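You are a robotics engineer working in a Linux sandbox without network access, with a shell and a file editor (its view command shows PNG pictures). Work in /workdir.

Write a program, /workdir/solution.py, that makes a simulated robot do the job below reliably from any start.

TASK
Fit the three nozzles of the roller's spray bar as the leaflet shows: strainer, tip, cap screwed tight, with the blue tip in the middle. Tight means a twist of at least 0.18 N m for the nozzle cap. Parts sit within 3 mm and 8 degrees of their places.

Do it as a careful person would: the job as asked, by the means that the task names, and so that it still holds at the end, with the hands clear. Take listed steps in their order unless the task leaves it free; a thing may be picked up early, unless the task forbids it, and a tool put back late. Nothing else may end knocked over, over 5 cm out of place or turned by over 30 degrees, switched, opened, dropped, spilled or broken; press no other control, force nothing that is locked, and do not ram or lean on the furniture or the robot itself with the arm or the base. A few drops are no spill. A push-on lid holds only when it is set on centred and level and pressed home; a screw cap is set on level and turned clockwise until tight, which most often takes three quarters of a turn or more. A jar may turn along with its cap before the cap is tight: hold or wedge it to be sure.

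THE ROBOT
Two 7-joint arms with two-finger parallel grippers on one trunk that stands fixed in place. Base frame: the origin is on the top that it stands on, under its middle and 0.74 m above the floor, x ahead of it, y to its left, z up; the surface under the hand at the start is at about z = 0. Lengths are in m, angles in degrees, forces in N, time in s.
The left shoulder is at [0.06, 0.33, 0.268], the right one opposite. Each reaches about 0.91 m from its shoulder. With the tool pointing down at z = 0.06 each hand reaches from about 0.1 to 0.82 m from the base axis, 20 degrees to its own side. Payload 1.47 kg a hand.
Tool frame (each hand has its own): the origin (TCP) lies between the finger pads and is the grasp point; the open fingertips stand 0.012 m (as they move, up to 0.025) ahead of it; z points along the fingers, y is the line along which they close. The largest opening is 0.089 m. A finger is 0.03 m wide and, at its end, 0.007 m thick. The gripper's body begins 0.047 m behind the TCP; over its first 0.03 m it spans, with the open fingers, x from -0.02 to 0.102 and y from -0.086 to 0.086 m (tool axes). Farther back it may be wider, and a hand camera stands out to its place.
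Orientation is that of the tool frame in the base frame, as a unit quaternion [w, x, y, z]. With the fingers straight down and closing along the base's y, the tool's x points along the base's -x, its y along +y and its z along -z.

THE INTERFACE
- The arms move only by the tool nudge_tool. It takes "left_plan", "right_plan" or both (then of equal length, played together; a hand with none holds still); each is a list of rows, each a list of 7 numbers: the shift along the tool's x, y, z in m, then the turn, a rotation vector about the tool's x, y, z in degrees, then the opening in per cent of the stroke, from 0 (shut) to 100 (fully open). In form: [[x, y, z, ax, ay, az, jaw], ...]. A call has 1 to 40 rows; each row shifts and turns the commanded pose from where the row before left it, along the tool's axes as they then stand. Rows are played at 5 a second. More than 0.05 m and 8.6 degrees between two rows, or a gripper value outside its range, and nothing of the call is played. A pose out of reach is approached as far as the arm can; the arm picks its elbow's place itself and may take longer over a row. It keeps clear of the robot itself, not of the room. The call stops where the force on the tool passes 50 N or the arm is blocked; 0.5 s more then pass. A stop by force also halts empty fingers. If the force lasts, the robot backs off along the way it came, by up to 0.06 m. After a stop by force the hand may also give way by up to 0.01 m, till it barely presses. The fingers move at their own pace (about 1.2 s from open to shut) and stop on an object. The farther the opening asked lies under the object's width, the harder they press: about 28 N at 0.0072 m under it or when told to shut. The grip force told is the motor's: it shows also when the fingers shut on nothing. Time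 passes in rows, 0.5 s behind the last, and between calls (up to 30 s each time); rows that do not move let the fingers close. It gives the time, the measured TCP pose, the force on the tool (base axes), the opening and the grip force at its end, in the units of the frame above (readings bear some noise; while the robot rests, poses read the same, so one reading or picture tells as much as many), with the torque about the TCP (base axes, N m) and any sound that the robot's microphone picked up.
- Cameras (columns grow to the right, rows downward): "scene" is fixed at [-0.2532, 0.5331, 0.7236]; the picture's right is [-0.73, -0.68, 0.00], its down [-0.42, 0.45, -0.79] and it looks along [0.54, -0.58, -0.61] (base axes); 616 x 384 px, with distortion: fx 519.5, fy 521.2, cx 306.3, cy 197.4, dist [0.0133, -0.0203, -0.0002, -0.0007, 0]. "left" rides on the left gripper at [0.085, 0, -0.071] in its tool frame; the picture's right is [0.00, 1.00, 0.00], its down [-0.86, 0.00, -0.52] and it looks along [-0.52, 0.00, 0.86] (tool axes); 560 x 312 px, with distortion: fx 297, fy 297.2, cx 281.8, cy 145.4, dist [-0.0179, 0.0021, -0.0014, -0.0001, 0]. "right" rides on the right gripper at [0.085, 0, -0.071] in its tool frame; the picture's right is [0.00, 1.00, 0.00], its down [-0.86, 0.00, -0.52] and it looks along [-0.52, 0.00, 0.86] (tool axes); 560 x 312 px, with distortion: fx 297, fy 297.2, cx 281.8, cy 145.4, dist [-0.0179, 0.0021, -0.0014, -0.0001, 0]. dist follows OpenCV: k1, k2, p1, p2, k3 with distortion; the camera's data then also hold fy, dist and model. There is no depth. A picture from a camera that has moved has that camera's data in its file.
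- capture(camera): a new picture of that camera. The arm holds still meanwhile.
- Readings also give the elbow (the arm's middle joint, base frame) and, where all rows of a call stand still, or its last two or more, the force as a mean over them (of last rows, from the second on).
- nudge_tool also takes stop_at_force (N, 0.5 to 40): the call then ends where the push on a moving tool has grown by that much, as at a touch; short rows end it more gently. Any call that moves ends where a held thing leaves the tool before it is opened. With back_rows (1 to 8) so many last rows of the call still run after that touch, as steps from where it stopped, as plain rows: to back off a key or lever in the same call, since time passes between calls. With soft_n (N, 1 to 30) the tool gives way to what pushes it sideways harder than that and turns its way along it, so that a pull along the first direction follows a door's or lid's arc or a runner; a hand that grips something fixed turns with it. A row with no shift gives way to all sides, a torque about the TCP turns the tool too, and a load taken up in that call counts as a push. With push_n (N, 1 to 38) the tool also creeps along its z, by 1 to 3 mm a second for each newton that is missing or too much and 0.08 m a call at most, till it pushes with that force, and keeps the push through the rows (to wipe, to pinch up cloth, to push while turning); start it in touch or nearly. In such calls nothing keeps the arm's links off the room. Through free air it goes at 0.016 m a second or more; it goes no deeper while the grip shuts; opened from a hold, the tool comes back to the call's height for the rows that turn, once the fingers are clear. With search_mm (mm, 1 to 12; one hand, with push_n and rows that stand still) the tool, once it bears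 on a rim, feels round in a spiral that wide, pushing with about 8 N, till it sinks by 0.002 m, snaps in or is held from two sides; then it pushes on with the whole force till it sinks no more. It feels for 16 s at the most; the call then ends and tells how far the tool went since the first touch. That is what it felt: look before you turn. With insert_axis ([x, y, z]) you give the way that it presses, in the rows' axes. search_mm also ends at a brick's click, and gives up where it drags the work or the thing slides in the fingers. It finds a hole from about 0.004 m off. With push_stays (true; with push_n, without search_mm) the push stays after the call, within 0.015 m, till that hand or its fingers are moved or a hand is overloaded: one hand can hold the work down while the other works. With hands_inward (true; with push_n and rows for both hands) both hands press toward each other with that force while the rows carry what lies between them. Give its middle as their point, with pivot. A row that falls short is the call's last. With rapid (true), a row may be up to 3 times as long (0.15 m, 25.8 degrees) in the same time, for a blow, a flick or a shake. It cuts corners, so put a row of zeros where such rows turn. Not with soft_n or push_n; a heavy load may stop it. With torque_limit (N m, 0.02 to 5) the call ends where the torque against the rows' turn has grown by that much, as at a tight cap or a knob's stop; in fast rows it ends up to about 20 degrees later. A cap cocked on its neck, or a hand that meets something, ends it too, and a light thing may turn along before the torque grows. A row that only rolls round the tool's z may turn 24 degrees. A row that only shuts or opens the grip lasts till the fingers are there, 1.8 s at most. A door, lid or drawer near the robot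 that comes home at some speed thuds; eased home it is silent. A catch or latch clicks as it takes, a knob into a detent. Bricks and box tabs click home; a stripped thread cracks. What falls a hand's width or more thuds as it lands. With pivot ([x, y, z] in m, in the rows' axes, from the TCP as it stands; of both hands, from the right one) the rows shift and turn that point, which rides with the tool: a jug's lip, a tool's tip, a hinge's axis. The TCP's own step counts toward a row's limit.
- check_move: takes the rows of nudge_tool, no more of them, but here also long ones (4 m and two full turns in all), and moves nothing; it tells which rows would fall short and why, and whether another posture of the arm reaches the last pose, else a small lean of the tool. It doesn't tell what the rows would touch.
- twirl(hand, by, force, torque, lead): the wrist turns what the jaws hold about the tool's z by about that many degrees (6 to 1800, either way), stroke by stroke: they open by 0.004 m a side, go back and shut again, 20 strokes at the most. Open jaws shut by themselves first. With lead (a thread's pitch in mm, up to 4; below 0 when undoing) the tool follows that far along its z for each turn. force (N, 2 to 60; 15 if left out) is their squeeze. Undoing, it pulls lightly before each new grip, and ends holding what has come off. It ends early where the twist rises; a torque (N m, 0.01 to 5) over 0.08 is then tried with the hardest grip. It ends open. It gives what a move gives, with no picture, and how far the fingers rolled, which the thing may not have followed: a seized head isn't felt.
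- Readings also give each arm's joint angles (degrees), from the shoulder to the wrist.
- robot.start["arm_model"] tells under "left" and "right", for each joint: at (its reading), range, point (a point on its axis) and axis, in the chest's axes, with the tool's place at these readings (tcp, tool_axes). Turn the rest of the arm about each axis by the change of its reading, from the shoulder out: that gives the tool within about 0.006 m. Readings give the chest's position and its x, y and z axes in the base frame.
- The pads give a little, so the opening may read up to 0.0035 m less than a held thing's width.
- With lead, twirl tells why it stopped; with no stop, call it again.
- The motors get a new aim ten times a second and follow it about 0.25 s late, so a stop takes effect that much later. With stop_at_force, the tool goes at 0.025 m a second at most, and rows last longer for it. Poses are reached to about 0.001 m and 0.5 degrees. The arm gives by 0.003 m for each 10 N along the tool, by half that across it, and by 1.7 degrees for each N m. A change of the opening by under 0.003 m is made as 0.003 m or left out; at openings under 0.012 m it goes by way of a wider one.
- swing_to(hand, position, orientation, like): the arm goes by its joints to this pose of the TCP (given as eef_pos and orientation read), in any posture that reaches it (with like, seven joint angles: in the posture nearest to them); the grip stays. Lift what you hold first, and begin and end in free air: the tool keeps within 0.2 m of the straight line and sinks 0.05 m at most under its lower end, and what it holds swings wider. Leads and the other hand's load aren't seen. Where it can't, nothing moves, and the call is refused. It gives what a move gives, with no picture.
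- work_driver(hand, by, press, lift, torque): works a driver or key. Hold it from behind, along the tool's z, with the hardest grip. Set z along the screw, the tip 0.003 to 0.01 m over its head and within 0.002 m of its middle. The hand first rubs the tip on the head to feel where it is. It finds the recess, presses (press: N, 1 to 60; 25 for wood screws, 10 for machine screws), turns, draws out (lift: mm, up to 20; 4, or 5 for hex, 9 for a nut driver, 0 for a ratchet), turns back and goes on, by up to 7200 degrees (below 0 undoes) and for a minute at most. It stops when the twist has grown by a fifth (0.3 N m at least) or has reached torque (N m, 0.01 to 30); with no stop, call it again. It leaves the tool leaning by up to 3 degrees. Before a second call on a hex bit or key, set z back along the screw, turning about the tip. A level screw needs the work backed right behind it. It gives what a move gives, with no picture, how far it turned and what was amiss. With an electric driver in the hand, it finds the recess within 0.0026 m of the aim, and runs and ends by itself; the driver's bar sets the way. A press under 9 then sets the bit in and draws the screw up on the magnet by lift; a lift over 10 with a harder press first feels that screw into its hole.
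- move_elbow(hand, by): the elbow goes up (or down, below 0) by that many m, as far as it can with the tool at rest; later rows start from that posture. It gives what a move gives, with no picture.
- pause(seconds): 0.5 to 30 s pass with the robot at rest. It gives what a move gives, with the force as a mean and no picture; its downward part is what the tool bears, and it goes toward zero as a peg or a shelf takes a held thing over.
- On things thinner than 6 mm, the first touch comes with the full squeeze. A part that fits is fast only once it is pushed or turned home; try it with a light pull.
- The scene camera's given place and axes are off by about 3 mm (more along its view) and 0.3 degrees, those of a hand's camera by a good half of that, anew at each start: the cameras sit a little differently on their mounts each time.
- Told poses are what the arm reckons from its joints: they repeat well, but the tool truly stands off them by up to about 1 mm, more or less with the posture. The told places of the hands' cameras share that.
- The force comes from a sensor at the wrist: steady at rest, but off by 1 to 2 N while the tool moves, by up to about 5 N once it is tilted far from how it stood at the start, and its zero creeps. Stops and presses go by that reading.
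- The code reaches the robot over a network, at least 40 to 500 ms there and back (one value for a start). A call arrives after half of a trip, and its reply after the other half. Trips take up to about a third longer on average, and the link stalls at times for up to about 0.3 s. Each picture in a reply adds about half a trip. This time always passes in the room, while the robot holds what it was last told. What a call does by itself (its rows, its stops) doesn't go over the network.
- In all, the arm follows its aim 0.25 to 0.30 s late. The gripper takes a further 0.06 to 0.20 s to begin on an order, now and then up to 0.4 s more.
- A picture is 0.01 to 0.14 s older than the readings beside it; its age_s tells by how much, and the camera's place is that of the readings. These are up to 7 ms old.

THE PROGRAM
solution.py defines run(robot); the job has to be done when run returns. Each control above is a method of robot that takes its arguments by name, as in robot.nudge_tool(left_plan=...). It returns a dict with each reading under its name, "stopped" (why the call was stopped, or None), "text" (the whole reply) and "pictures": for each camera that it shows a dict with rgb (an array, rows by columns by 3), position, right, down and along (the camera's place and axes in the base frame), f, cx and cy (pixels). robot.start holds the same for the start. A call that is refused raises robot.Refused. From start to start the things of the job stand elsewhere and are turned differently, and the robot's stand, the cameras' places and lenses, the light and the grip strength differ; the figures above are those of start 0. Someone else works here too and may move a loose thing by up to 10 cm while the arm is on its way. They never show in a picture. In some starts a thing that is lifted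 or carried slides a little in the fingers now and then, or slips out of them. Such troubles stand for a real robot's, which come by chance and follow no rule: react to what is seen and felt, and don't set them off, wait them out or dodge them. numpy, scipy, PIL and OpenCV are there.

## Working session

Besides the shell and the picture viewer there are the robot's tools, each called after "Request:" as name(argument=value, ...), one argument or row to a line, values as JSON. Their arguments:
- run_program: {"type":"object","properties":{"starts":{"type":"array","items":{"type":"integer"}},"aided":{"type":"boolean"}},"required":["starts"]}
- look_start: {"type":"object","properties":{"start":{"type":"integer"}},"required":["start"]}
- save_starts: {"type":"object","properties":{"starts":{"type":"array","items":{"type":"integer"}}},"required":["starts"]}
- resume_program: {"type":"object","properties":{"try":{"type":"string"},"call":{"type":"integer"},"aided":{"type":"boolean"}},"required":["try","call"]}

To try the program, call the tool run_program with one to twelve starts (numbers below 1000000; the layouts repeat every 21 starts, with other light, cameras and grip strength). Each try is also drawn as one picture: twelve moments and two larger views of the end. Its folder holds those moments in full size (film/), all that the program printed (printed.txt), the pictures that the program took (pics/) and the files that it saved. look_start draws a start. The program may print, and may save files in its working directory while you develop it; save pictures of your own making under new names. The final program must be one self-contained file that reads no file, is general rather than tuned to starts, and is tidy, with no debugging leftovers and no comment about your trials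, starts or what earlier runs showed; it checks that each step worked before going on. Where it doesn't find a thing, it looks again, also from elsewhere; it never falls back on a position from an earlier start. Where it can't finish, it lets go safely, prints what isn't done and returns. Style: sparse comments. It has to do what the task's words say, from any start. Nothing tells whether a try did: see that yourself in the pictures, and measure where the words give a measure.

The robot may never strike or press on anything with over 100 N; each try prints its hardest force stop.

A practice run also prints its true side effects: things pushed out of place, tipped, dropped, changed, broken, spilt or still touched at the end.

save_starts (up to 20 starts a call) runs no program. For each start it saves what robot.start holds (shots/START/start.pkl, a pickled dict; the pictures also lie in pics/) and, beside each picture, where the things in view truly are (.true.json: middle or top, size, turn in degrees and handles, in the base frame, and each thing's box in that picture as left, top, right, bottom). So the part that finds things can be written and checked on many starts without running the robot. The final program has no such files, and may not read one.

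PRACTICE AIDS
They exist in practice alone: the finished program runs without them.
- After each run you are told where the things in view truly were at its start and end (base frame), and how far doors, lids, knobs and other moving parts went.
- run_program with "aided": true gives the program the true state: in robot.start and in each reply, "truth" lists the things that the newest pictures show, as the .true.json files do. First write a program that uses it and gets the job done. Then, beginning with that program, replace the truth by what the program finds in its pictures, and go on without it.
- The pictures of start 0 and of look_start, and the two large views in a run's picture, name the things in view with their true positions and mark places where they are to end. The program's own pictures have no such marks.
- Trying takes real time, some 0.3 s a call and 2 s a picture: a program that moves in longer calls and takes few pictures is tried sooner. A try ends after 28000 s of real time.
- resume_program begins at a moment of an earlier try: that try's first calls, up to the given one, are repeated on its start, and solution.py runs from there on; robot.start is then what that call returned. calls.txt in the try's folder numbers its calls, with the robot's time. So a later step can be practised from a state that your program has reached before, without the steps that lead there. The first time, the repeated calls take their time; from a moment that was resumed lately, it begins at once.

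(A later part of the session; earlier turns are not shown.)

View /workdir/tmp/v.png

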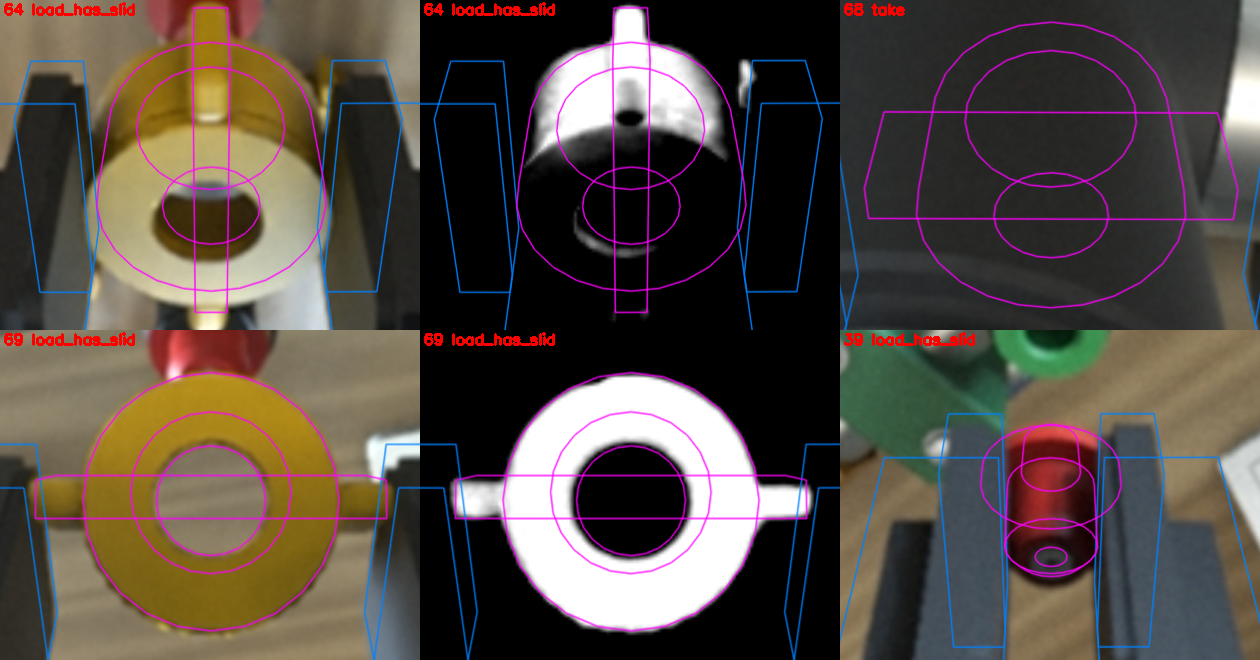

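```bash
cd /workdir; wc -l src/*; cat src/a_geometry.py src/b_models.py
```

```text
   95 src/a_geometry.py
  122 src/b_models.py
  254 src/c_vision.py
  108 src/d_kinematics.py
  318 src/e_arm.py
   78 src/f_grasps.py
  345 src/g_job.py
 1320 total
"""Fits strainers, tips and caps to the three nozzles of the spray bar."""
from dataclasses import dataclass, field
from functools import lru_cache
from itertools import product

import cv2
import numpy as np
from numpy.linalg import inv, norm
from scipy.ndimage import map_coordinates
from scipy.optimize import least_squares
from scipy.spatial.transform import Rotation


class Trouble(Exception):
    """A step did not work."""


# ---------------------------------------------------------------- geometry

def pose(position=(0, 0, 0), turn=np.eye(3)):
    frame = np.eye(4)
    frame[:3, :3], frame[:3, 3] = turn, position
    return frame


def shift(x=0.0, y=0.0, z=0.0):
    return pose((x, y, z))


def spin(axis, degrees):
    i, j = {"x": (1, 2), "y": (2, 0), "z": (0, 1)}[axis]
    frame = np.eye(4)
    frame[i, i] = frame[j, j] = np.cos(np.radians(degrees))
    frame[j, i] = np.sin(np.radians(degrees))
    frame[i, j] = -frame[j, i]
    return frame


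def flat(x, y, yaw):
    return shift(x, y) @ spin("z", yaw)


def apply(frames, points):
    return np.asarray(points) @ frames[..., :3, :3].swapaxes(-1, -2) + frames[..., None, :3, 3]


def heading(vector):
    return np.degrees(np.arctan2(vector[1], vector[0]))


def wrap(degrees, period=360):
    return (degrees + period / 2) % period - period / 2


def gap(a, b):
    """Distance and angle between two poses."""
    cosine = (np.sum(a[:3, :3] * b[:3, :3]) - 1) / 2
    return norm(a[:3, 3] - b[:3, 3]), np.degrees(np.arccos(np.clip(cosine, -1, 1)))


DOWN = spin("y", 180)
CORNERS = np.array(list(product((-1, 1), repeat=3)))


@dataclass
class Block:
    """A box, its upright edges grown by a radius."""
    frame: np.ndarray
    half: tuple
    radius: float = 0.0

    def moved(self, frame):
        return Block(frame @ self.frame, self.half, self.radius)

    def corners(self, margin=0.0):
        return apply(self.frame, CORNERS * (np.add(self.half, (self.radius, self.radius, 0)) + margin))

    def skin(self, pitch):
        axes = [np.linspace(-h, h, int(np.ceil(2 * h / pitch)) + 1) for h in self.half]
        points = np.array(list(product(*axes)))
        return apply(self.frame, points[np.isclose(abs(points), self.half).any(1)])

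    def distance(self, points):
        x, y, z = np.moveaxis(abs((points - self.frame[:3, 3]) @ self.frame[:3, :3]) - self.half, -1, 0)
        side = np.hypot(x.clip(0), y.clip(0)) + np.maximum(x, y).clip(None, 0) - self.radius
        return np.hypot(side.clip(0), z.clip(0)) + np.maximum(side, z).clip(None, 0)


def box(x, y, z, radius=0.0):
    spans = np.array([x, y, z], float)
    return Block(pose(spans.mean(1)), tuple(np.ptp(spans, axis=1) / 2), radius)


def around(middle, half):
    return middle - half, middle + half


# ---------------------------------------------------------------- the things

# Bar frame: origin on the bench under the middle nozzle, x toward the leaflet, y along the bar.
NOZZLES = (-0.115, 0.0, 0.115)
RIM, BORE, BORE_HEIGHT = 0.092, 0.0076, 0.0915
CLAMPS = (-0.171, 0.171)
RACK_X, RACK_Y, RACK_PITCH, RACK_FLOOR = -0.1165, 0.236, 0.055, 0.004
COLOURED = [box(around(0, 0.026), around(y, 0.013), (0, 0.066)) for y in CLAMPS]
COLOURED += [box(around(0, 0.048), around(y, 0.016), (0, 0.008)) for y in CLAMPS]
COLOURED += [box(around(0, 0.015), y, (0.025, 0.056)) for y in ((-0.226, -0.19), (0.19, 0.252))]
BAR = COLOURED + [box(around(0, 0.015), around(0, 0.19), (0.025, 0.056))]
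BAR += [box(around(0, 0.028), around(y, 0.011), (0.030, 0.050)) for y in NOZZLES]
BAR += [box(around(0, 0.018), around(y, 0.015), (0.022, 0.060)) for y in NOZZLES]
NECKS = [box((0, 0), (y, y), (0.05, RIM), 0.013) for y in NOZZLES]
RACKS = [box(around(RACK_X, 0.0175), around(y, 0.078), (0, top)) for y, top in ((-RACK_Y, 0.010), (RACK_Y, 0.016))]
RACK_FEET = [box(around(RACK_X, 0.0175), around(y, 0.096), (0, RACK_FLOOR)) for y in (-RACK_Y, RACK_Y)]
# The wall, the stores along it and the benches to either side.
KEEP_OUT = [box((0.6, 2), (-2, 2), (0, 2)), box((0.44, 2), (-2, 2), (0, 0.55)), box((0.26, 2), (-2, 2), (0, 0.24)),
            box((-0.4, 2), (-2, -0.85), (0, 0.35)), box((-0.4, 2), (0.85, 2), (0, 0.35))]

# Leaflet frame: origin at the middle of its lower edge, from which it leans back along x.
LEAN = 27
LEAFLET = box((0, 0.002), around(0, 0.21), (0, 0.305)).moved(spin("y", LEAN))

# Marks to find the furniture by: colour, height, weight and places.
BAR_MARKS = [
    ("green", 0.055, 2.0, list(product((-0.018, -0.006, 0.006, 0.018), CLAMPS))),
    ("green", 0.055, -2.0, list(product((-0.055, 0.055), CLAMPS)) + list(product((0,), (-0.225, -0.115, 0.115, 0.225)))),
    ("dark", 0.085, 1.0, list(product((0,), NOZZLES))),
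    ("dark", 0.045, 1.0, list(product((-0.018, 0.018), NOZZLES))),
    ("dark", 0.045, -2.0, list(product((-0.018, 0, 0.018), (-0.0575, 0.0575)))),
    ("pale", 0.010, 1.0, list(product(around(RACK_X, 0.011), (-0.31, -0.263, -0.209, -0.16, 0.16, 0.209, 0.263, 0.31)))),
    ("pale", 0.010, -1.0, list(product(around(RACK_X, 0.028), (-0.31, -0.263, -0.209, -0.16, 0.16, 0.209, 0.263, 0.31)))),
]
LEAFLET_MARKS = [
    ("pale", 0.0, 2.0, list(product((0.008,), np.linspace(-0.2, 0.2, 11)))),
    ("pale", 0.0, -2.0, list(product((-0.008,), np.linspace(-0.2, 0.2, 11)))),
] + [("pale", z, weight, list(product((z * np.tan(np.radians(LEAN)),), (-y, y))))
     for z in (0.01, 0.05, 0.1) for weight, y in ((0.5, 0.202), (-0.5, 0.218))]


def circle(radius, height, count=24):
    angles = np.linspace(0, 2 * np.pi, count, endpoint=False)
    return np.stack([radius * np.cos(angles), radius * np.sin(angles), np.full(count, height)], 1)


def turned(*rings):
    """Convex pieces of a turned part from rings in mm: height, radius, colouring up to the next."""
    return [(np.vstack([circle(r0, z0), circle(r1, z1)]) / 1000, shade)
            for (z0, r0, shade), (z1, r1, _) in zip(rings, rings[1:]) if shade is not None]


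@dataclass(eq=False)
class Kind:
    """A sort of part. Its frame lies in its foot, z along its axis, a cap's wings along x."""
    name: str
    colour: str
    pieces: list
    height: float
    radius: float
    seat: float      # the height of its foot once it is set on the nozzle
    rests: tuple     # the tilts at which it comes to rest
    holds: tuple     # where it is gripped to fit it: height, width
    spares: tuple    # where else it can be gripped
    winged: bool = False

    def __post_init__(self):
        self.points = np.vstack([points for points, _ in self.pieces])

    def gape(self, width):
        """An opening that clears the part, held at this width."""
        return round(max(width, 2 * self.radius) + 0.011, 3)


TIP_PIECES = turned((0, 4.2, 1), (6, 4.5, None), (6, 10.5, 1), (8.7, 10.5, None), (8.7, 6.5, 1), (19.5, 6.5, 1),
                    (21, 5, None), (21.1, 2.2, 0), (21.2, 2.2, None))
STRAINER = Kind("strainer", "green",
                turned((0, 6.2, 1), (2.5, 6.5, 0), (24, 6.5, None), (24, 7.2, 1), (28, 7.2, None), (28, 10.5, 1),
                       (31, 10.5, None), (31.1, 5, 0.7), (31.2, 5, None)),
                0.031, 0.0105, 0.0645, (0, 82, 180), ((0.0295, 0.021),), ((0.012, 0.013), (0.005, 0.013)))
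RED, BLUE = (Kind(f"{colour} tip", colour, TIP_PIECES, 0.021, 0.0105, 0.0895, (0, 42, 110, 180),
                  ((0.0155, 0.013),), ((0.0074, 0.021),)) for colour in ("red", "blue"))
CAP = Kind("cap", "yellow",
           turned((-0.1, 12, 0.7), (0, 12, None), (0, 16.5, 1), (18.5, 16.5, None), (18.6, 7, 0), (18.7, 7, None))
           + [(box(around(0, 0.023), around(0, 0.0025), (0.001, 0.0165)).corners(), 1)],
           0.0185, 0.0165, 0.0868, (0, 90, 180), ((0.009, 0.033), (0.014, 0.033), (0.009, 0.046)), (), winged=True)
STEPS = ((STRAINER,) * 3, (RED, BLUE, RED), (CAP,) * 3)


@dataclass(eq=False)
class Part:
    kind: Kind
    frame: np.ndarray
    score: float = 0.0
    detail: float = 0.0

    @property
    def middle(self):
        return self.frame[:3, 3] + self.frame[:3, 2] * self.kind.height / 2

    @property
    def tilt(self):
        return np.degrees(np.arccos(self.frame[2, 2].clip(-1, 1)))

    def moved(self, frame):
        return Part(self.kind, frame @ self.frame, self.score, self.detail)

    def points(self):
        return apply(self.frame, self.kind.points)

    def blocks(self):
        body = box((0, 0), (0, 0), (0, self.kind.height), self.kind.radius)
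        wings = [box(around(0, 0.023), around(0, 0.0025), (0, self.kind.height))] * self.kind.winged
        return [block.moved(self.frame) for block in [body] + wings]


def resting(kind, tilt, roll=0.0):
    """A part that rests on the level zero, its middle over the origin."""
    part = Part(kind, spin("y", tilt) @ spin("z", roll) @ shift(z=-kind.height / 2))
    return part.moved(shift(z=-part.points()[:, 2].min()))
```

```bash
cd /workdir; cat src/c_vision.py
```

```text
# ---------------------------------------------------------------- seeing

def ramp(values, low, high):
    return np.clip((values - low) / (high - low), 0, 1)


class View:
    """A picture, with its camera and its colours told apart."""

    def __init__(self, picture):
        self.rgb = np.asarray(picture["rgb"])
        axes = np.array([picture["right"], picture["down"], picture["along"]]).T
        self.camera = pose(picture["position"], Rotation.from_matrix(axes).as_matrix())
        self.focal = np.array([picture["f"], picture.get("fy", picture["f"])])
        self.centre = np.array([picture["cx"], picture["cy"]])
        self.tool, self.opening = None, STROKE
        self.lens = np.array(picture.get("dist", np.zeros(5)), float)
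        r, g, b = cv2.split(cv2.GaussianBlur(self.rgb.astype(np.float32), (0, 0), 0.6))
        top = np.maximum(np.maximum(r, g), b) + 10
        usual = np.percentile(top, 60)
        self.light = np.log((r + g + b) / 3 + 6)
        relative = self.light - cv2.GaussianBlur(self.light, (0, 0), 20)
        tint = (top - 10 - np.minimum(np.minimum(r, g), b)) / top
        self.maps = {
            "green": ramp((g - np.maximum(r, b)) / top, 0.05, 0.25),
            "red": ramp((r - g - abs(g - b)) / top, 0.15, 0.45),
            "blue": ramp((b - np.maximum(r, g)) / top, 0.15, 0.40),
            "yellow": ramp((g - b - 0.5 * abs(r - g)) / np.clip(top, 0.7 * usual, 1.2 * usual), 0.28, 0.46),
            "dark": ramp(-relative, 0.1, 0.6) * ramp(r - b, 25, 5),
            "grey": ramp(tint, 0.8 * np.median(tint), 0.5 * np.median(tint)),
            "pale": ramp(tint, 0.28, 0.14) * ramp(relative, -0.15, 0.15),
        }

    def project(self, points):
        local = (points - self.camera[:3, 3]) @ self.camera[:3, :3]
        x, y = np.moveaxis(local[..., :2] / local[..., 2:].clip(1e-3), -1, 0).clip(-3, 3)
        k1, k2, p1, p2, k3 = self.lens
        r2 = (x * x + y * y).clip(None, 1.6)
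        scale = 1 + r2 * (k1 + r2 * (k2 + r2 * k3))
        bent = (x * scale + 2 * p1 * x * y + p2 * (r2 + 2 * x * x), y * scale + 2 * p2 * x * y + p1 * (r2 + 2 * y * y))
        return np.stack(bent, -1) * self.focal + self.centre

    def sample(self, image, points, mode="constant"):
        pixels = self.project(points)
        return map_coordinates(image, [pixels[..., 1], pixels[..., 0]], order=1, mode=mode)

    def on_level(self, pixel, height):
        matrix = np.array([[self.focal[0], 0, self.centre[0]], [0, self.focal[1], self.centre[1]], [0, 0, 1]])
        ideal = cv2.undistortPoints(np.array([[pixel]], float), matrix, self.lens)[0, 0]
        ray = self.camera[:3, :3] @ [*ideal, 1]
        return self.camera[:3, 3] + ray * (height - self.camera[2, 3]) / min(ray[2], -1e-3)

    def cover(self, blocks, margin):
        """Which pixels show none of the blocks."""
        clear = np.ones(self.light.shape, np.float32)
        for block in blocks:
            outline = cv2.convexHull(np.rint(self.project(block.corners(margin))).astype(np.int32))
            cv2.fillConvexPoly(clear, outline, 0)
        return clear

    def past_fingers(self):
        return self.cover([block.moved(self.tool) for block in fingers(self.opening)], 0.0005)

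    def scale(self, point):
        """Pixels to the metre at a point."""
        return self.focal[0] / max((point - self.camera[:3, 3]) @ self.camera[:3, 2], 0.02)

    def detail(self, point):
        """Pixels to the metre along the bench, the worst way."""
        ray = self.camera[:3, 3] - point
        return self.focal[0] * ray[2] / (ray @ ray)


def locate(views, marks, frame, x_span, y_span, yaw_span, pitch=0.005, reach=0.36):
    """The pose on the bench, within spans in a frame, at which the marks match the views best."""
    pad = int(reach / pitch)
    xs, ys = (np.arange(low - pad * pitch, high + pad * pitch, pitch) for low, high in (x_span, y_span))
    size = (len(xs) - 2 * pad, len(ys) - 2 * pad)
    plans = {}
    for colour, height in {mark[:2] for mark in marks}:
        grid = apply(frame, np.stack(np.broadcast_arrays(xs[:, None], ys, height), -1))
        plans[colour, height] = cv2.GaussianBlur(sum(view.sample(view.maps[colour], grid) for view in views), (0, 0), 1.2)
    guesses = []
    for yaw in np.arange(*yaw_span, 1.5):
        total = np.zeros(size)
        for colour, height, weight, places in marks:
            for i, j in pad + np.rint(np.array(places) @ spin("z", yaw)[:2, :2].T / pitch).astype(int):
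                total += weight / len(places) * plans[colour, height][i:i + size[0], j:j + size[1]]
        i, j = np.unravel_index(total.argmax(), size)
        guesses.append((total[i, j], xs[pad + i], ys[pad + j], yaw))
    score, x, y, yaw = max(guesses)
    return frame @ flat(x, y, yaw), score


def find_bore(view, guess):
    """The middle of a bare nozzle's black bore near a guess, or None."""
    middle = np.array([*guess[:2], BORE_HEIGHT])
    for span, pitch in ((0.014, 0.0007), (0.0008, 0.0001)):
        steps = np.arange(-span, span + pitch / 2, pitch)
        middles = middle + list(product(steps, steps, [0]))
        inner, outer = (view.sample(view.light, middles[:, None] + circle(BORE + step, 0, 48), "nearest")
                        for step in (-0.001, 0.001))
        contrast = np.tanh((outer - inner) / 0.6).mean(1)
        middle = middles[contrast.argmax()]
    return middle if contrast.max() > 0.35 else None


class Patch:
    """The piece of a picture round a part, in which its drawn shape is held against its colour."""

    def __init__(self, view, colour, clear, place):
        clear = np.maximum(clear, colour > 0.3)
        self.view, self.scale = view, view.scale(place)
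        half = int(0.045 * self.scale) + 3
        middle = np.rint(view.project(place)).astype(int)
        self.corner, self.size = middle - half, 2 * half + 1
        crop = np.hstack([np.eye(2), -self.corner[:, None]])
        self.seen, self.clear = (cv2.warpAffine(image, crop, (self.size,) * 2) for image in (colour, clear))
        self.brush = cv2.getStructuringElement(cv2.MORPH_ELLIPSE, (2 * int(0.004 * self.scale + 1) + 1,) * 2)

    def draw(self, part):
        fine = 4 if self.size < 120 else 2
        canvas = np.zeros((self.size * fine,) * 2, np.uint8)
        points = part.points()
        cuts = np.cumsum([len(piece) for piece, _ in part.kind.pieces])[:-1]
        pixels = np.split(np.rint(((self.view.project(points) - self.corner + 0.5) * fine - 0.5) * 16).astype(np.int32), cuts)
        facing = np.sign((self.view.camera[:3, 3] - part.middle) @ part.frame[:3, 2])
        for index in np.argsort([facing * piece[:, 2].mean() for piece, _ in part.kind.pieces]):
            cv2.fillConvexPoly(canvas, cv2.convexHull(pixels[index]), 255 * part.kind.pieces[index][1], cv2.LINE_8, 4)
        return cv2.resize(canvas, (self.size,) * 2, interpolation=cv2.INTER_AREA).astype(np.float32) / 255

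    def shown(self, part):
        """The share of the part that nothing hides."""
        shape = self.draw(part)
        return float((shape * self.clear).sum() / (shape.sum() + 1e-6))

    def score(self, part):
        """The overlap of shape and colour."""
        shape = self.draw(part)
        near = cv2.dilate(shape, self.brush) * self.clear
        return float((np.minimum(shape, self.seen) * near).sum() / ((np.maximum(shape, self.seen) * near).sum() + 1))

    def belief(self, part):
        """The score, weighed by what speaks for this way of resting."""
        belief = self.score(part) + (0.04 + 0.3 * (1 - self.shown(part)) if part.tilt < 5 else 0)
        if part.kind is STRAINER:
            mesh = apply(part.frame, [(0, 0, z) for z in np.linspace(0.005, 0.02, 6)])
            metal = sum(self.view.sample(self.view.maps[colour], mesh, "nearest") for colour in ("grey", "green", "dark"))
            belief -= 0.2 * (1 - metal.clip(0, 1).mean())
        return belief

    def slide(self, part):
        """The part, moved level to where its shape matches best."""
        shape = self.draw(part)
        votes = cv2.filter2D((2 * self.seen - 1) * self.clear, -1, shape - 0.5 * (cv2.dilate(shape, self.brush) - shape),
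                             borderType=cv2.BORDER_CONSTANT)
        move = np.array(cv2.minMaxLoc(votes)[3]) - self.size // 2
        return part.moved(pose(self.view.on_level(self.view.project(part.middle) + move, part.middle[2]) - part.middle))

    def fit(self, part, leeway, axes=np.eye(3)):
        """Adjust a part's pose by about the leeway: m along the axes, then degrees about them."""
        pivot, leeway = pose(part.middle, axes), np.array(leeway, float)
        free = np.flatnonzero(leeway)
        steps = np.repeat([0.6 / self.scale, 4.0], 3)[free]
        weights = (cv2.dilate(self.draw(part), self.brush, iterations=2) > 0) * self.clear

        def posed(values):
            motion = np.zeros(6)
            motion[free] = values * steps
            return part.moved(pivot @ pose(motion[:3], Rotation.from_rotvec(motion[3:], degrees=True).as_matrix()) @ inv(pivot))

        def misses(values):
            difference = cv2.GaussianBlur((self.draw(posed(values)) - self.seen) * weights, (0, 0), 1.0)
            return np.concatenate([difference.ravel(), values * steps / leeway[free]])

        values = np.zeros(len(free))
        for _ in range(12):
            slopes = np.stack([misses(values + unit) - misses(values - unit) for unit in np.eye(len(free))], 1) / 2
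            move = np.linalg.lstsq(slopes, -misses(values), rcond=None)[0]
            values += move / max(1, abs(move).max() / 4)
            if abs(move).max() < 0.05:
                break
        result = posed(values)
        result.score = self.score(result)
        return result


def refit(view, part, leeway, axes=np.eye(3), hidden=()):
    """A part's pose, adjusted to a hand's picture; as it was if the picture cannot show it."""
    patch = Patch(view, view.maps[part.kind.colour], view.past_fingers() * view.cover(hidden, 0.001), part.middle)
    return patch.fit(part, leeway, axes) if patch.shown(part) > 0.4 else part


def floor_under(part, bar):
    """The height on which a part stands at its place: the bench, a rack, its foot or the floor of a hole."""
    x, y, _ = apply(inv(bar), [part.middle])[0]
    for rack, foot in zip(RACKS, RACK_FEET):
        if rack.distance(np.array([x, y, 0.002])) < 0:
            hole = wrap(abs(y) - RACK_Y, RACK_PITCH)
            return RACK_FLOOR if np.hypot(x - RACK_X, hole) < 0.008 and part.tilt < 10 else 2 * rack.half[2]
        if foot.distance(np.array([x, y, 0.002])) < 0.002:
            return RACK_FLOOR
    return 0.0


def fit_loose(patch, kind, pixel, bar):
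    """The way of resting that best explains a patch of a kind's colour."""
    guesses = []
    for tilt in kind.rests:
        level = tilt % 180 == 0
        yaws = (range(0, 180, 20) if kind.winged else [0]) if level else range(0, 360, 20)
        parts = [resting(kind, tilt, roll).moved(spin("z", yaw))
                 for yaw, roll in product(yaws, (50, 90, 130) if kind.winged and not level else [0])]
        parts = [patch.slide(part.moved(shift(*patch.view.on_level(pixel, part.middle[2])[:2]))) for part in parts]
        guesses.append(max(((patch.belief(part), part) for part in parts), key=lambda guess: guess[0]))
    fits = []
    for (belief, part), floor in product(guesses, (0.0, RACK_FLOOR, *(2 * rack.half[2] for rack in RACKS))):
        raised = part.moved(pose(patch.view.on_level(patch.view.project(part.middle), part.middle[2] + floor) - part.middle))
        if belief > max(0.35, max(guess[0] for guess in guesses) - 0.2) and floor in (0, floor_under(raised, bar)):
            fit = patch.fit(raised, (0.01, 0.01, 0, 0, 0, 40 * (kind.winged or 5 < part.tilt < 175)))
            fits.append((patch.belief(fit) - 0.1 * (floor_under(fit, bar) != floor), fit))
    return max(fits, key=lambda fit: fit[0])[1] if fits else None


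def find_loose(view, clear, plain, bar, kinds):
    """The parts of these kinds on the bench, given which pixels are clear and which hold nothing of like colour."""
    found = []
    for kind in kinds:
        colour = view.maps[kind.colour] * plain
        left = (colour > 0.5).astype(np.uint8)
        for _ in range(12):
            _, labels, stats, _ = cv2.connectedComponentsWithStats(left)
            if len(stats) < 2 or stats[1:, 4].max() < 12:
                break
            blob = labels == 1 + stats[1:, 4].argmax()
            depth = cv2.distanceTransform(blob.astype(np.uint8), cv2.DIST_L2, 3)
            pixel = np.array(cv2.minMaxLoc(depth)[3], float)
            place = view.on_level(pixel, kind.height / 2)
            x, y, _ = apply(inv(bar), [place])[0]
            size = blob.sum() / (np.pi * (kind.radius * view.scale(place)) ** 2)
            part = None
            if -0.48 < x < 0.26 and abs(y) < 0.75 and 0.25 < size < 6:
                patch = Patch(view, colour, clear, place)
                part = fit_loose(patch, kind, pixel, bar)
            if (part and part.score > 0.55 and patch.shown(part) > 0.6
                    and all(norm(part.middle - known.middle) > 0.015 for known in found)):
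                part.detail = view.detail(part.middle) * patch.shown(part) ** 2
                found.append(part)
                left *= view.cover(part.blocks(), 0.001).astype(np.uint8)
            else:
                left[blob] = 0
    return found
```

```bash
cd /workdir; cat src/d_kinematics.py src/e_arm.py
```

```text
# ---------------------------------------------------------------- the robot's body

# Balls that cover the right arm while it stands straight up: link, place from its foot, radius.
BALLS = np.array([
    (0, 0, 0, 0.025, 0.06), (0, 0, 0, 0.075, 0.055), (0, 0, 0, 0.125, 0.055),
    (1, 0, 0, 0.175, 0.055), (1, 0, -0.012, 0.225, 0.056), (1, 0, -0.015, 0.268, 0.056),
    (2, 0, 0.03, 0.268, 0.052), (2, 0, 0.075, 0.268, 0.055), (2, 0, 0.08, 0.32, 0.048), (2, 0, 0.07, 0.372, 0.055),
    (2, 0, 0.01, 0.378, 0.052), (3, 0, 0, 0.435, 0.05), (3, 0.005, 0.008, 0.49, 0.052), (3, 0.045, 0.015, 0.555, 0.054),
    (4, 0.0525, -0.06, 0.561, 0.054), (4, 0.02, -0.072, 0.615, 0.05), (4, -0.02, -0.06, 0.665, 0.054),
    (4, -0.025, 0, 0.67, 0.05), (5, -0.025, 0, 0.73, 0.048), (5, -0.025, -0.005, 0.785, 0.048),
    (5, -0.025, -0.045, 0.835, 0.048), (5, -0.025, -0.06, 0.9035, 0.046),
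    (6, -0.025, 0.005, 0.9035, 0.048), (6, -0.063, 0, 0.905, 0.047), (6, -0.101, 0, 0.885, 0.044),
    (6, -0.101, 0, 0.93, 0.044), (7, -0.101, 0, 0.98, 0.05)])
LINKS = BALLS[:, 0].astype(int)
HAND_BALLS = np.array([(0, 0, -0.11, 0.07), (0, -0.04, -0.03, 0.06), (0, 0.04, -0.03, 0.06), (0.08, 0, -0.085, 0.04)])
POST = [box((0, 0), (0, 0), (0, 0.09), 0.05), box((-0.10, 0.072), (-0.028, 0.028), (0.07, 0.118)),
        box((0, 0), (0, 0), (0, 0.85), 0.024).moved(shift(-0.01, 0, 0.1) @ spin("y", -14.5)),
        box((-0.24, -0.03), (-0.09, 0.09), (0.72, 1.05))]
STROKE = 0.089
UPRIGHT = (-12, 35, 45)  # shoulder, elbow and wrist of an arm that stands aside
LENS = pose((0.085, 0, -0.071), spin("y", -31.2)[:3, :3])


def reach(opening):
    """How far the fingertips stand ahead of the TCP."""
    return np.sqrt(0.055 ** 2 - (opening / 2 - 0.009) ** 2) - 0.0295


def fingers(opening):
    tip, inner = reach(opening), opening / 2
    blocks = []
    for side in (-1, 1):
        for width, thick, z in ((0.0155, 0.007, (tip - 0.012, tip)), (0.0155, 0.014, (tip - 0.075, tip - 0.009))):
            blocks.append(box(around(0, width), sorted((side * inner, side * (inner + thick))), z))
    return blocks


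@lru_cache(maxsize=None)
def hand_points(opening):
    blocks = [box((-0.024, 0.029), around(0, 0.053), (-0.09, -0.045)),
              box(around(0, 0.037), around(0, 0.051), (-0.155, -0.09)),
              box((-0.058, -0.037), around(0, 0.018), (-0.12, -0.08)),
              box(around(0, 0.013), around(0, 0.014), (-0.026, 0)).moved(LENS),
              box((-0.07, -0.01), around(0, 0.005), (-0.022, -0.012)).moved(LENS)]
    knuckles = [(x, side * (opening / 2 + 0.014 + 0.037 * k), reach(opening) - 0.042 - 0.026 * k - dz)
                for x in (-0.008, 0.008) for side in (-1, 1) for k in (0.25, 0.5, 0.75, 1) for dz in (0, 0.015)]
    return np.vstack([b.skin(0.009) for b in fingers(opening)] + [b.skin(0.016) for b in blocks] + [knuckles])


class Chain:
    """The kinematics of one arm."""

    def __init__(self, model, chest):
        self.at, self.limits = np.array(model["at"]), np.array(model["range"])
        self.points = apply(chest, model["point"])
        self.axes = np.array(model["axis"]) @ chest[:3, :3].T
        self.axes /= norm(self.axes, axis=1, keepdims=True)
        self.tcp = chest @ pose(model["tcp"], Rotation.from_matrix(np.array(model["tool_axes"]).T).as_matrix())
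        self.foot = self.points[0] * (1, 1, 0)
        self.sense = np.sign(self.axes[0, 2])
        back = inv(self.links(np.zeros((1, 7)))[0])[LINKS]
        self.ball_places = apply(back, (BALLS[:, 1:4] * (1, self.sense, 1) + self.foot)[:, None])

    def links(self, postures):
        angles = np.radians(postures - self.at)
        steps = np.tile(np.eye(4), (len(angles), 7, 1, 1))
        turns = Rotation.from_rotvec((angles[..., None] * self.axes).reshape(-1, 3)).as_matrix()
        steps[..., :3, :3] = turns.reshape(-1, 7, 3, 3)
        steps[..., :3, 3] = self.points - np.einsum("njab,jb->nja", steps[..., :3, :3], self.points)
        frames = [np.tile(np.eye(4), (len(angles), 1, 1))]
        for joint in range(7):
            frames.append(frames[-1] @ steps[:, joint])
        return np.stack(frames, 1)

    def tools(self, postures):
        return self.links(np.atleast_2d(postures))[:, 7] @ self.tcp

    def balls(self, postures):
        return apply(self.links(np.atleast_2d(postures))[:, LINKS], self.ball_places)[:, :, 0]

    def seeds(self, goals, swivel=0.0):
        wrists = apply(goals, [(0, 0, -0.25)])[:, 0] - self.foot
        postures = np.tile([0, 0, swivel, 120, 0, 60, 0.0], (len(goals), 1))
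        postures[:, 0] = self.sense * heading(wrists.T) - 0.5 * swivel
        rest = inv(self.tools(postures)) @ goals
        postures[:, 6] = self.sense * heading((rest[:, 0, 0] + rest[:, 1, 1], rest[:, 1, 0] - rest[:, 0, 1]))
        return postures

    def solve(self, goals, postures, rounds=25):
        """Postures for the goals, the third joint kept, and which of them are within reach."""
        postures = np.array(np.broadcast_to(postures, (len(goals), 7)), float)
        free = [0, 1, 3, 4, 5, 6]
        for _ in range(rounds):
            links = self.links(postures)
            tools = links[:, 7] @ self.tcp
            turn = Rotation.from_matrix(goals[:, :3, :3] @ tools[:, :3, :3].swapaxes(1, 2)).as_rotvec()
            miss = np.hstack([goals[:, :3, 3] - tools[:, :3, 3], 0.25 * turn])
            if abs(miss).max() < 1e-4:
                break
            points = apply(links[:, :7], self.points[:, None])[:, :, 0]
            axes = np.einsum("njab,jb->nja", links[:, :7, :3, :3], self.axes)
            slopes = np.concatenate([np.cross(axes, tools[:, None, :3, 3] - points), 0.25 * axes], 2)[:, free]
            step = np.linalg.solve(slopes @ slopes.swapaxes(1, 2) + 1e-4 * np.eye(6), slopes @ miss[..., None])[..., 0]
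            postures[:, free] += np.degrees(step) / np.maximum(1, abs(step).max(1, keepdims=True) / 0.4)
        within = ((postures > self.limits[:, 0] + 6) & (postures < self.limits[:, 1] - 6)).all(1)
        return postures, within & (norm(miss, axis=1) < 1e-3)


# ---------------------------------------------------------------- moving

def twin(part, parts, within=0.03):
    """The nearest of the parts that may be the same one, or None."""
    near = [other for other in parts if other.kind is part.kind and norm(other.middle - part.middle) < within]
    return min(near, key=lambda other: norm(other.middle - part.middle), default=None)


@dataclass
class Room:
    """What is known to stand on the bench."""
    bar: np.ndarray = None
    leaflet: np.ndarray = None
    loose: list = field(default_factory=list)
    fitted: list = field(default_factory=lambda: [[], [], []])

    def furniture(self, but=()):
        """The bar with what is fitted to it, but for the nozzles named, and the leaflet."""
        blocks = [block.moved(self.bar) for block in BAR] + [LEAFLET.moved(self.leaflet)]
        for index, (neck, parts) in enumerate(zip(NECKS, self.fitted)):
            if index not in but:
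                blocks += [neck.moved(self.bar)] + [block for part in parts for block in part.blocks()]
        return blocks

    def blocks(self, but=()):
        if self.bar is None:
            return POST
        blocks = POST + self.furniture(but) + [block.moved(self.bar) for block in RACKS + RACK_FEET + KEEP_OUT]
        return blocks + [block for part in self.loose if part not in but for block in part.blocks()]

    def wanted(self):
        return [step[index] for index, parts in enumerate(self.fitted) for step in STEPS[len(parts):]]

    def note(self, view):
        """Bring the loose parts up to date with a picture."""
        coloured = [block.moved(self.bar) for block in COLOURED] + [LEAFLET.moved(self.leaflet)]
        plain = view.cover(coloured + [block for part in sum(self.fitted, []) for block in part.blocks()], 0.003)
        clear = plain * view.past_fingers() * view.cover(self.furniture(), 0.001)
        found = find_loose(view, clear, plain, self.bar, dict.fromkeys(self.wanted()))
        kept = []
        for part in self.loose:
            points, again = part.points(), twin(part, found)
            enough = min(0.7 * part.detail, 700)
            gone = (view.detail(part.middle) > enough and view.sample(clear, points).mean() > 0.7
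                    and view.sample(view.maps[part.kind.colour], (points + part.middle) / 2).mean() < 0.1)
            if not (gone or again and again.detail > enough):
                kept.append(part)
        self.loose = kept + [part for part in found if not twin(part, kept)]

    def distance(self, points, but=(), care=0.05):
        """For clouds of points, how far each point is from the nearest thing, up to a limit."""
        least = np.minimum(points[..., 2] + 0.002, care)
        middles = points.mean(1)
        spreads = norm(points - middles[:, None], axis=2).max(1)
        for block in self.blocks(but):
            near = block.distance(middles) < spreads + care
            if near.any():
                least[near] = np.minimum(least[near], block.distance(points[near]))
        return least


def between(points, balls, radii):
    squares = (points ** 2).sum(-1)[..., None] + (balls ** 2).sum(-1)[..., None, :] - 2 * points @ balls.swapaxes(-1, -2)
    return np.sqrt(squares.clip(0)) - radii


class Arm:
    """One arm: its readings, its camera and its moves."""

    def __init__(self, robot, name, readings, room):
        self.robot, self.name, self.readings, self.room = robot, name, readings, room
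        chest = pose(readings["chest position"], np.array(readings["chest axes"]).T)
        self.chain = Chain(robot.start["arm_model"][name], chest)
        self.mount = (inv(self.tool) @ View(robot.start["pictures"][name]).camera)[:3, 3]
        self.jaws = STROKE
        self.load = None
        self.other = None
        self.rest = self.joints

    def reading(self, key):
        return np.array(self.readings[f"{self.name}_{key}"])

    @property
    def tool(self):
        return pose(self.reading("eef_pos"), Rotation.from_quat(np.roll(self.reading("orientation"), -1)).as_matrix())

    @property
    def joints(self):
        return self.reading("joint angles")

    @property
    def opening(self):
        return round(float(self.reading("gripper_width").clip(0, STROKE)), 3)

    def call(self, control, **arguments):
        try:
            reply = getattr(self.robot, control)(**arguments)
        except self.robot.Refused as refusal:
            raise Trouble(f"{control} was refused: {refusal}") from None
        self.readings.update(reply)
        return reply["stopped"]

    def look(self):
        self.call("pause", seconds=0.5)
        view = View(self.robot.capture(camera=self.name)["pictures"][self.name])
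        view.tool, view.opening = self.tool, self.opening
        view.camera[:3, 3] = apply(self.tool, [self.mount])[0]
        return view

    def rows(self, goal, pace=0.03, turn=8.0):
        step = inv(self.tool) @ goal
        rotation = Rotation.from_matrix(step[:3, :3]).as_rotvec(degrees=True)
        count = int(np.clip(np.ceil(max(norm(step[:3, 3]) / pace, norm(rotation) / turn)), 1, 38))
        shifts = Rotation.from_rotvec(-np.arange(count)[:, None] * rotation / count, degrees=True).apply(step[:3, 3])
        return [[*(part / count), *(rotation / count), 100 * self.jaws / STROKE] for part in shifts]

    def roll(self, degrees):
        return [[0, 0, 0, 0, 0, degrees, 100 * self.jaws / STROKE]]

    def still(self):
        return self.roll(0)

    def play(self, rows, **options):
        return self.call("nudge_tool", **{f"{self.name}_plan": np.array(rows, float).tolist()}, **options)

    def set_jaws(self, opening):
        self.jaws = float(np.clip(opening, 0, STROKE))
        self.play(self.still())

    def expect(self, goal, stopped):
        distance, angle = gap(self.tool, goal)
        if stopped or distance > 0.005 or angle > 2:
            raise Trouble(f"the {self.name} hand did not get to its place: {stopped or 'it fell short'}")

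    def glide(self, goal, pace=0.03, turn=8.0):
        """Go straight to a pose through free air."""
        self.expect(goal, self.play(self.rows(goal, pace, turn)))

    def feel(self, goal, force, pace):
        """Go toward a pose; whether the tool met something on the way."""
        return bool(self.play(self.rows(goal, pace), stop_at_force=force))

    def retreat(self, goal):
        if self.play(self.rows(goal, 0.015)):
            self.glide(goal, 0.015)

    def holds(self):
        return self.opening > self.jaws + 0.003

    def settle(self, goal):
        """Take out what is left of the way to a pose."""
        for _ in range(3):
            distance, angle = gap(self.tool, goal)
            if distance < 0.0005 and angle < 0.6:
                return
            self.glide(goal)

    def clearance(self, postures, opening, load=None, but=()):
        """How near the arm comes to the room, to the other arm at rest and to itself."""
        points = hand_points(opening) if load is None else np.vstack([hand_points(opening), load.points()])
        hand = apply(self.chain.tools(postures), points)
        balls, radii = self.chain.balls(postures), BALLS[:, 4]
        outer, trunk, wrist = LINKS >= 3, LINKS <= 2, LINKS >= 5
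        other = self.other.chain
        others = np.vstack([other.balls(self.other.rest)[0], apply(other.tools(self.other.rest)[0], HAND_BALLS[:, :3])])
        other_radii = np.concatenate([radii, HAND_BALLS[:, 3]])
        gaps = [self.room.distance(hand, but),
                self.room.distance(balls[:, outer], but, 0.12) - radii[outer],
                between(hand[:, ::3], others, other_radii).min(2) - 0.005,
                between(balls, others, other_radii).min(2) - radii - 0.005,
                between(hand[:, ::3], balls[:, trunk], radii[trunk]).min(2) - 0.005,
                between(balls[:, wrist], balls[:, trunk], radii[trunk]).min(2) - radii[wrist] + 0.005]
        return np.hstack(gaps).min(1)

    def rate(self, paths, opening, but, swivel):
        """For paths of poses, the first of them in free air: the posture to begin in, and a cost."""
        paths = np.asarray(paths)
        costs = np.zeros(len(paths))
        first = postures = self.chain.seeds(paths[:, 0], swivel)
        for index in range(paths.shape[1]):
            live = np.flatnonzero(np.isfinite(costs))
            if not len(live):
                break
            before, postures = postures, postures.copy()
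            postures[live], reached = self.chain.solve(paths[live, index], before[live])
            costs[live[~reached]] = np.inf
            live = live[reached]
            if index == 0:
                first = postures
            if len(live):
                spare = self.clearance(postures[live], opening, None if index else self.load, but) - (0.003 if index else 0.012)
                strain = ramp(abs(postures[live, 6]), 110, 170) + ramp(abs(postures[live, 4]), 80, 150)
                strain += ramp(postures[live, 3], 168, 176) + ramp(postures[live, 3], 45, 15)
                costs[live] += np.where(spare < 0, np.inf, ramp(spare, 0.015, 0) ** 2 + 0.5 * strain)
        effort = abs(first - self.joints).max(1) / 400
        return first, costs + effort + abs(swivel) / 40

    def detours(self, ends):
        """Postures to pass through: raised ones first, then ever freer ones."""
        for rise, out in ((0.06, 0), (0.14, 0), (0.08, 0.07), (0.14, -0.08)):
            tools = self.chain.tools(ends)
            outward = (tools[:, :3, 3] - self.chain.foot) * (1, 1, 0)
            tools[:, :3, 3] += out * outward / norm(outward, axis=1, keepdims=True) + (0, 0, rise)
            postures, reached = self.chain.solve(tools, ends)
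            yield from postures[reached]
        chance = np.random.default_rng(0)
        for spread in np.linspace(0, 1.5, 120):
            posture = ends[0] + chance.uniform(-0.1, 1.1) * (ends[1] - ends[0])
            posture[1:6] += chance.uniform(0.2, 1) * (np.array([-20, 0, 90, 0, 100]) - posture[1:6])
            posture += spread * chance.normal(0, (40, 20, 10, 25, 10, 20, 40))
            yield posture.clip(*(self.chain.limits + (12, -12)).T)

    def route(self, end):
        """Postures that lead round everything to a posture, or None."""
        ends = np.array([self.chain.solve(self.tool[None], self.joints)[0][0], end])
        places = self.chain.tools(ends)[:, :3, 3]
        spare = self.clearance(ends, self.opening, self.load) - 0.004

        def clear(postures):
            away = norm(self.chain.tools(postures)[:, None, :3, 3] - places, axis=2)
            need = (spare + 0.15 * (away - 0.02).clip(0)).min(1).clip(None, 0.025)
            return (self.clearance(postures, self.opening, self.load) >= need).all()

        def free(a, b):
            return clear(np.linspace(a, b, 7)) and clear(np.linspace(a, b, int(abs(b - a).max() / 2) + 4))

        def attach(ways, posture):
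            for way in sorted(ways, key=lambda way: norm(way[-1] - posture) + 20 * len(way))[:3]:
                if free(way[-1], posture):
                    ways.append(way + [posture])
                    return ways[-1]
            return None

        if free(*ends):
            return list(ends)
        outward, backward = [[ends[0]]], [[ends[1]]]
        for posture in self.detours(ends):
            there, back = attach(outward, posture), attach(backward, posture)
            if there and back:
                return there + back[-2::-1]
        return None

    def swing(self, start, end, goal):
        """Follow a line of postures, in pieces straight enough for the robot to keep to it."""
        tcp = self.chain.tools(np.linspace(start, end, 15))[:, :3, 3]
        if norm(tcp - np.linspace(tcp[0], tcp[-1], 15), axis=1).max() > 0.14 or tcp[:, 2].min() < tcp[[0, -1], 2].min() - 0.03:
            half = (start + end) / 2
            self.swing(start, half, self.chain.tools(half)[0])
            return self.swing(half, end, goal)
        turn = np.roll(Rotation.from_matrix(goal[:3, :3]).as_quat(), 1)
        self.expect(goal, self.call("swing_to", hand=self.name, position=goal[:3, 3].tolist(),
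                                    orientation=turn.tolist(), like=end.tolist()))

    def travel(self, posture, goal=None):
        """Go to a posture; whether there was a free way."""
        way = self.route(posture)
        if way is None:
            return False
        goals = self.chain.tools(np.array(way[1:]))
        if goal is not None:
            goals[-1] = goal
        for leg in zip(way, way[1:], goals):
            self.swing(*leg)
        return True

    def park(self):
        posture = np.array([-70, UPRIGHT[0], 0, UPRIGHT[1], 0, UPRIGHT[2], 0.0])
        if abs(self.joints - posture).max() > 5 and not self.travel(posture):
            raise Trouble(f"the {self.name} arm has no free way back")
        self.rest = posture


class Arms:
    """Both arms, of which one works while the other stands aside."""

    def __init__(self, robot, room):
        readings = dict(robot.start)
        left, right = self.both = [Arm(robot, name, readings, room) for name in ("left", "right")]
        left.other, right.other = right, left
        self.active = left

    def options(self, paths, costs, openings, but, arms):
        order = np.argsort(costs)
        for swivels, batch in product(((0,), (-35, 35), (-70, 70)), np.array_split(order, len(order) // 200 + 1)):
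            options = []
            for arm, swivel, opening in product(arms, swivels, np.unique(openings[batch])):
                some = batch[openings[batch] == opening]
                postures, extra = arm.rate(paths[some], opening, but, swivel)
                totals = costs[some] + extra + 0.4 * (arm is not self.active)
                options += [(total, arm, *option) for total, *option in zip(totals, some, postures) if total < np.inf]
            yield from sorted(options, key=lambda option: option[0])[:5]

    def approach(self, paths, costs, openings, but=(), arms=None):
        """Bring a hand to the beginning of the best path; the index of that path, or None."""
        if not len(paths):
            return None
        paths, (costs, openings, _) = np.array(paths), np.broadcast_arrays(costs, openings, np.zeros(len(paths)))
        for _, arm, index, posture in self.options(paths, costs, openings, but, arms or self.both):
            if arm is not self.active:
                self.active.park()
                self.active = arm
            if arm.load is None and abs(arm.jaws - openings[index]) > 0.001:
                arm.set_jaws(openings[index])
            if arm.travel(posture, paths[index, 0]):
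                return index
        return None

    def look_from(self, tools, costs, arms=None):
        found = self.approach(np.array(tools)[:, None], costs, STROKE, arms=arms) is not None
        return self.active.look() if found else None

    def look_down(self, place, height):
        """A picture from above a place, if need be a slanting one."""
        ways = list(product(range(0, 360, 45), (8, 30)))
        tools = [place @ spin("z", yaw) @ spin("y", slant) @ shift(z=height) @ DOWN @ inv(LENS) for yaw, slant in ways]
        return self.look_from(tools, [abs(np.sin(np.radians(yaw))) + slant / 15 for yaw, slant in ways])
```

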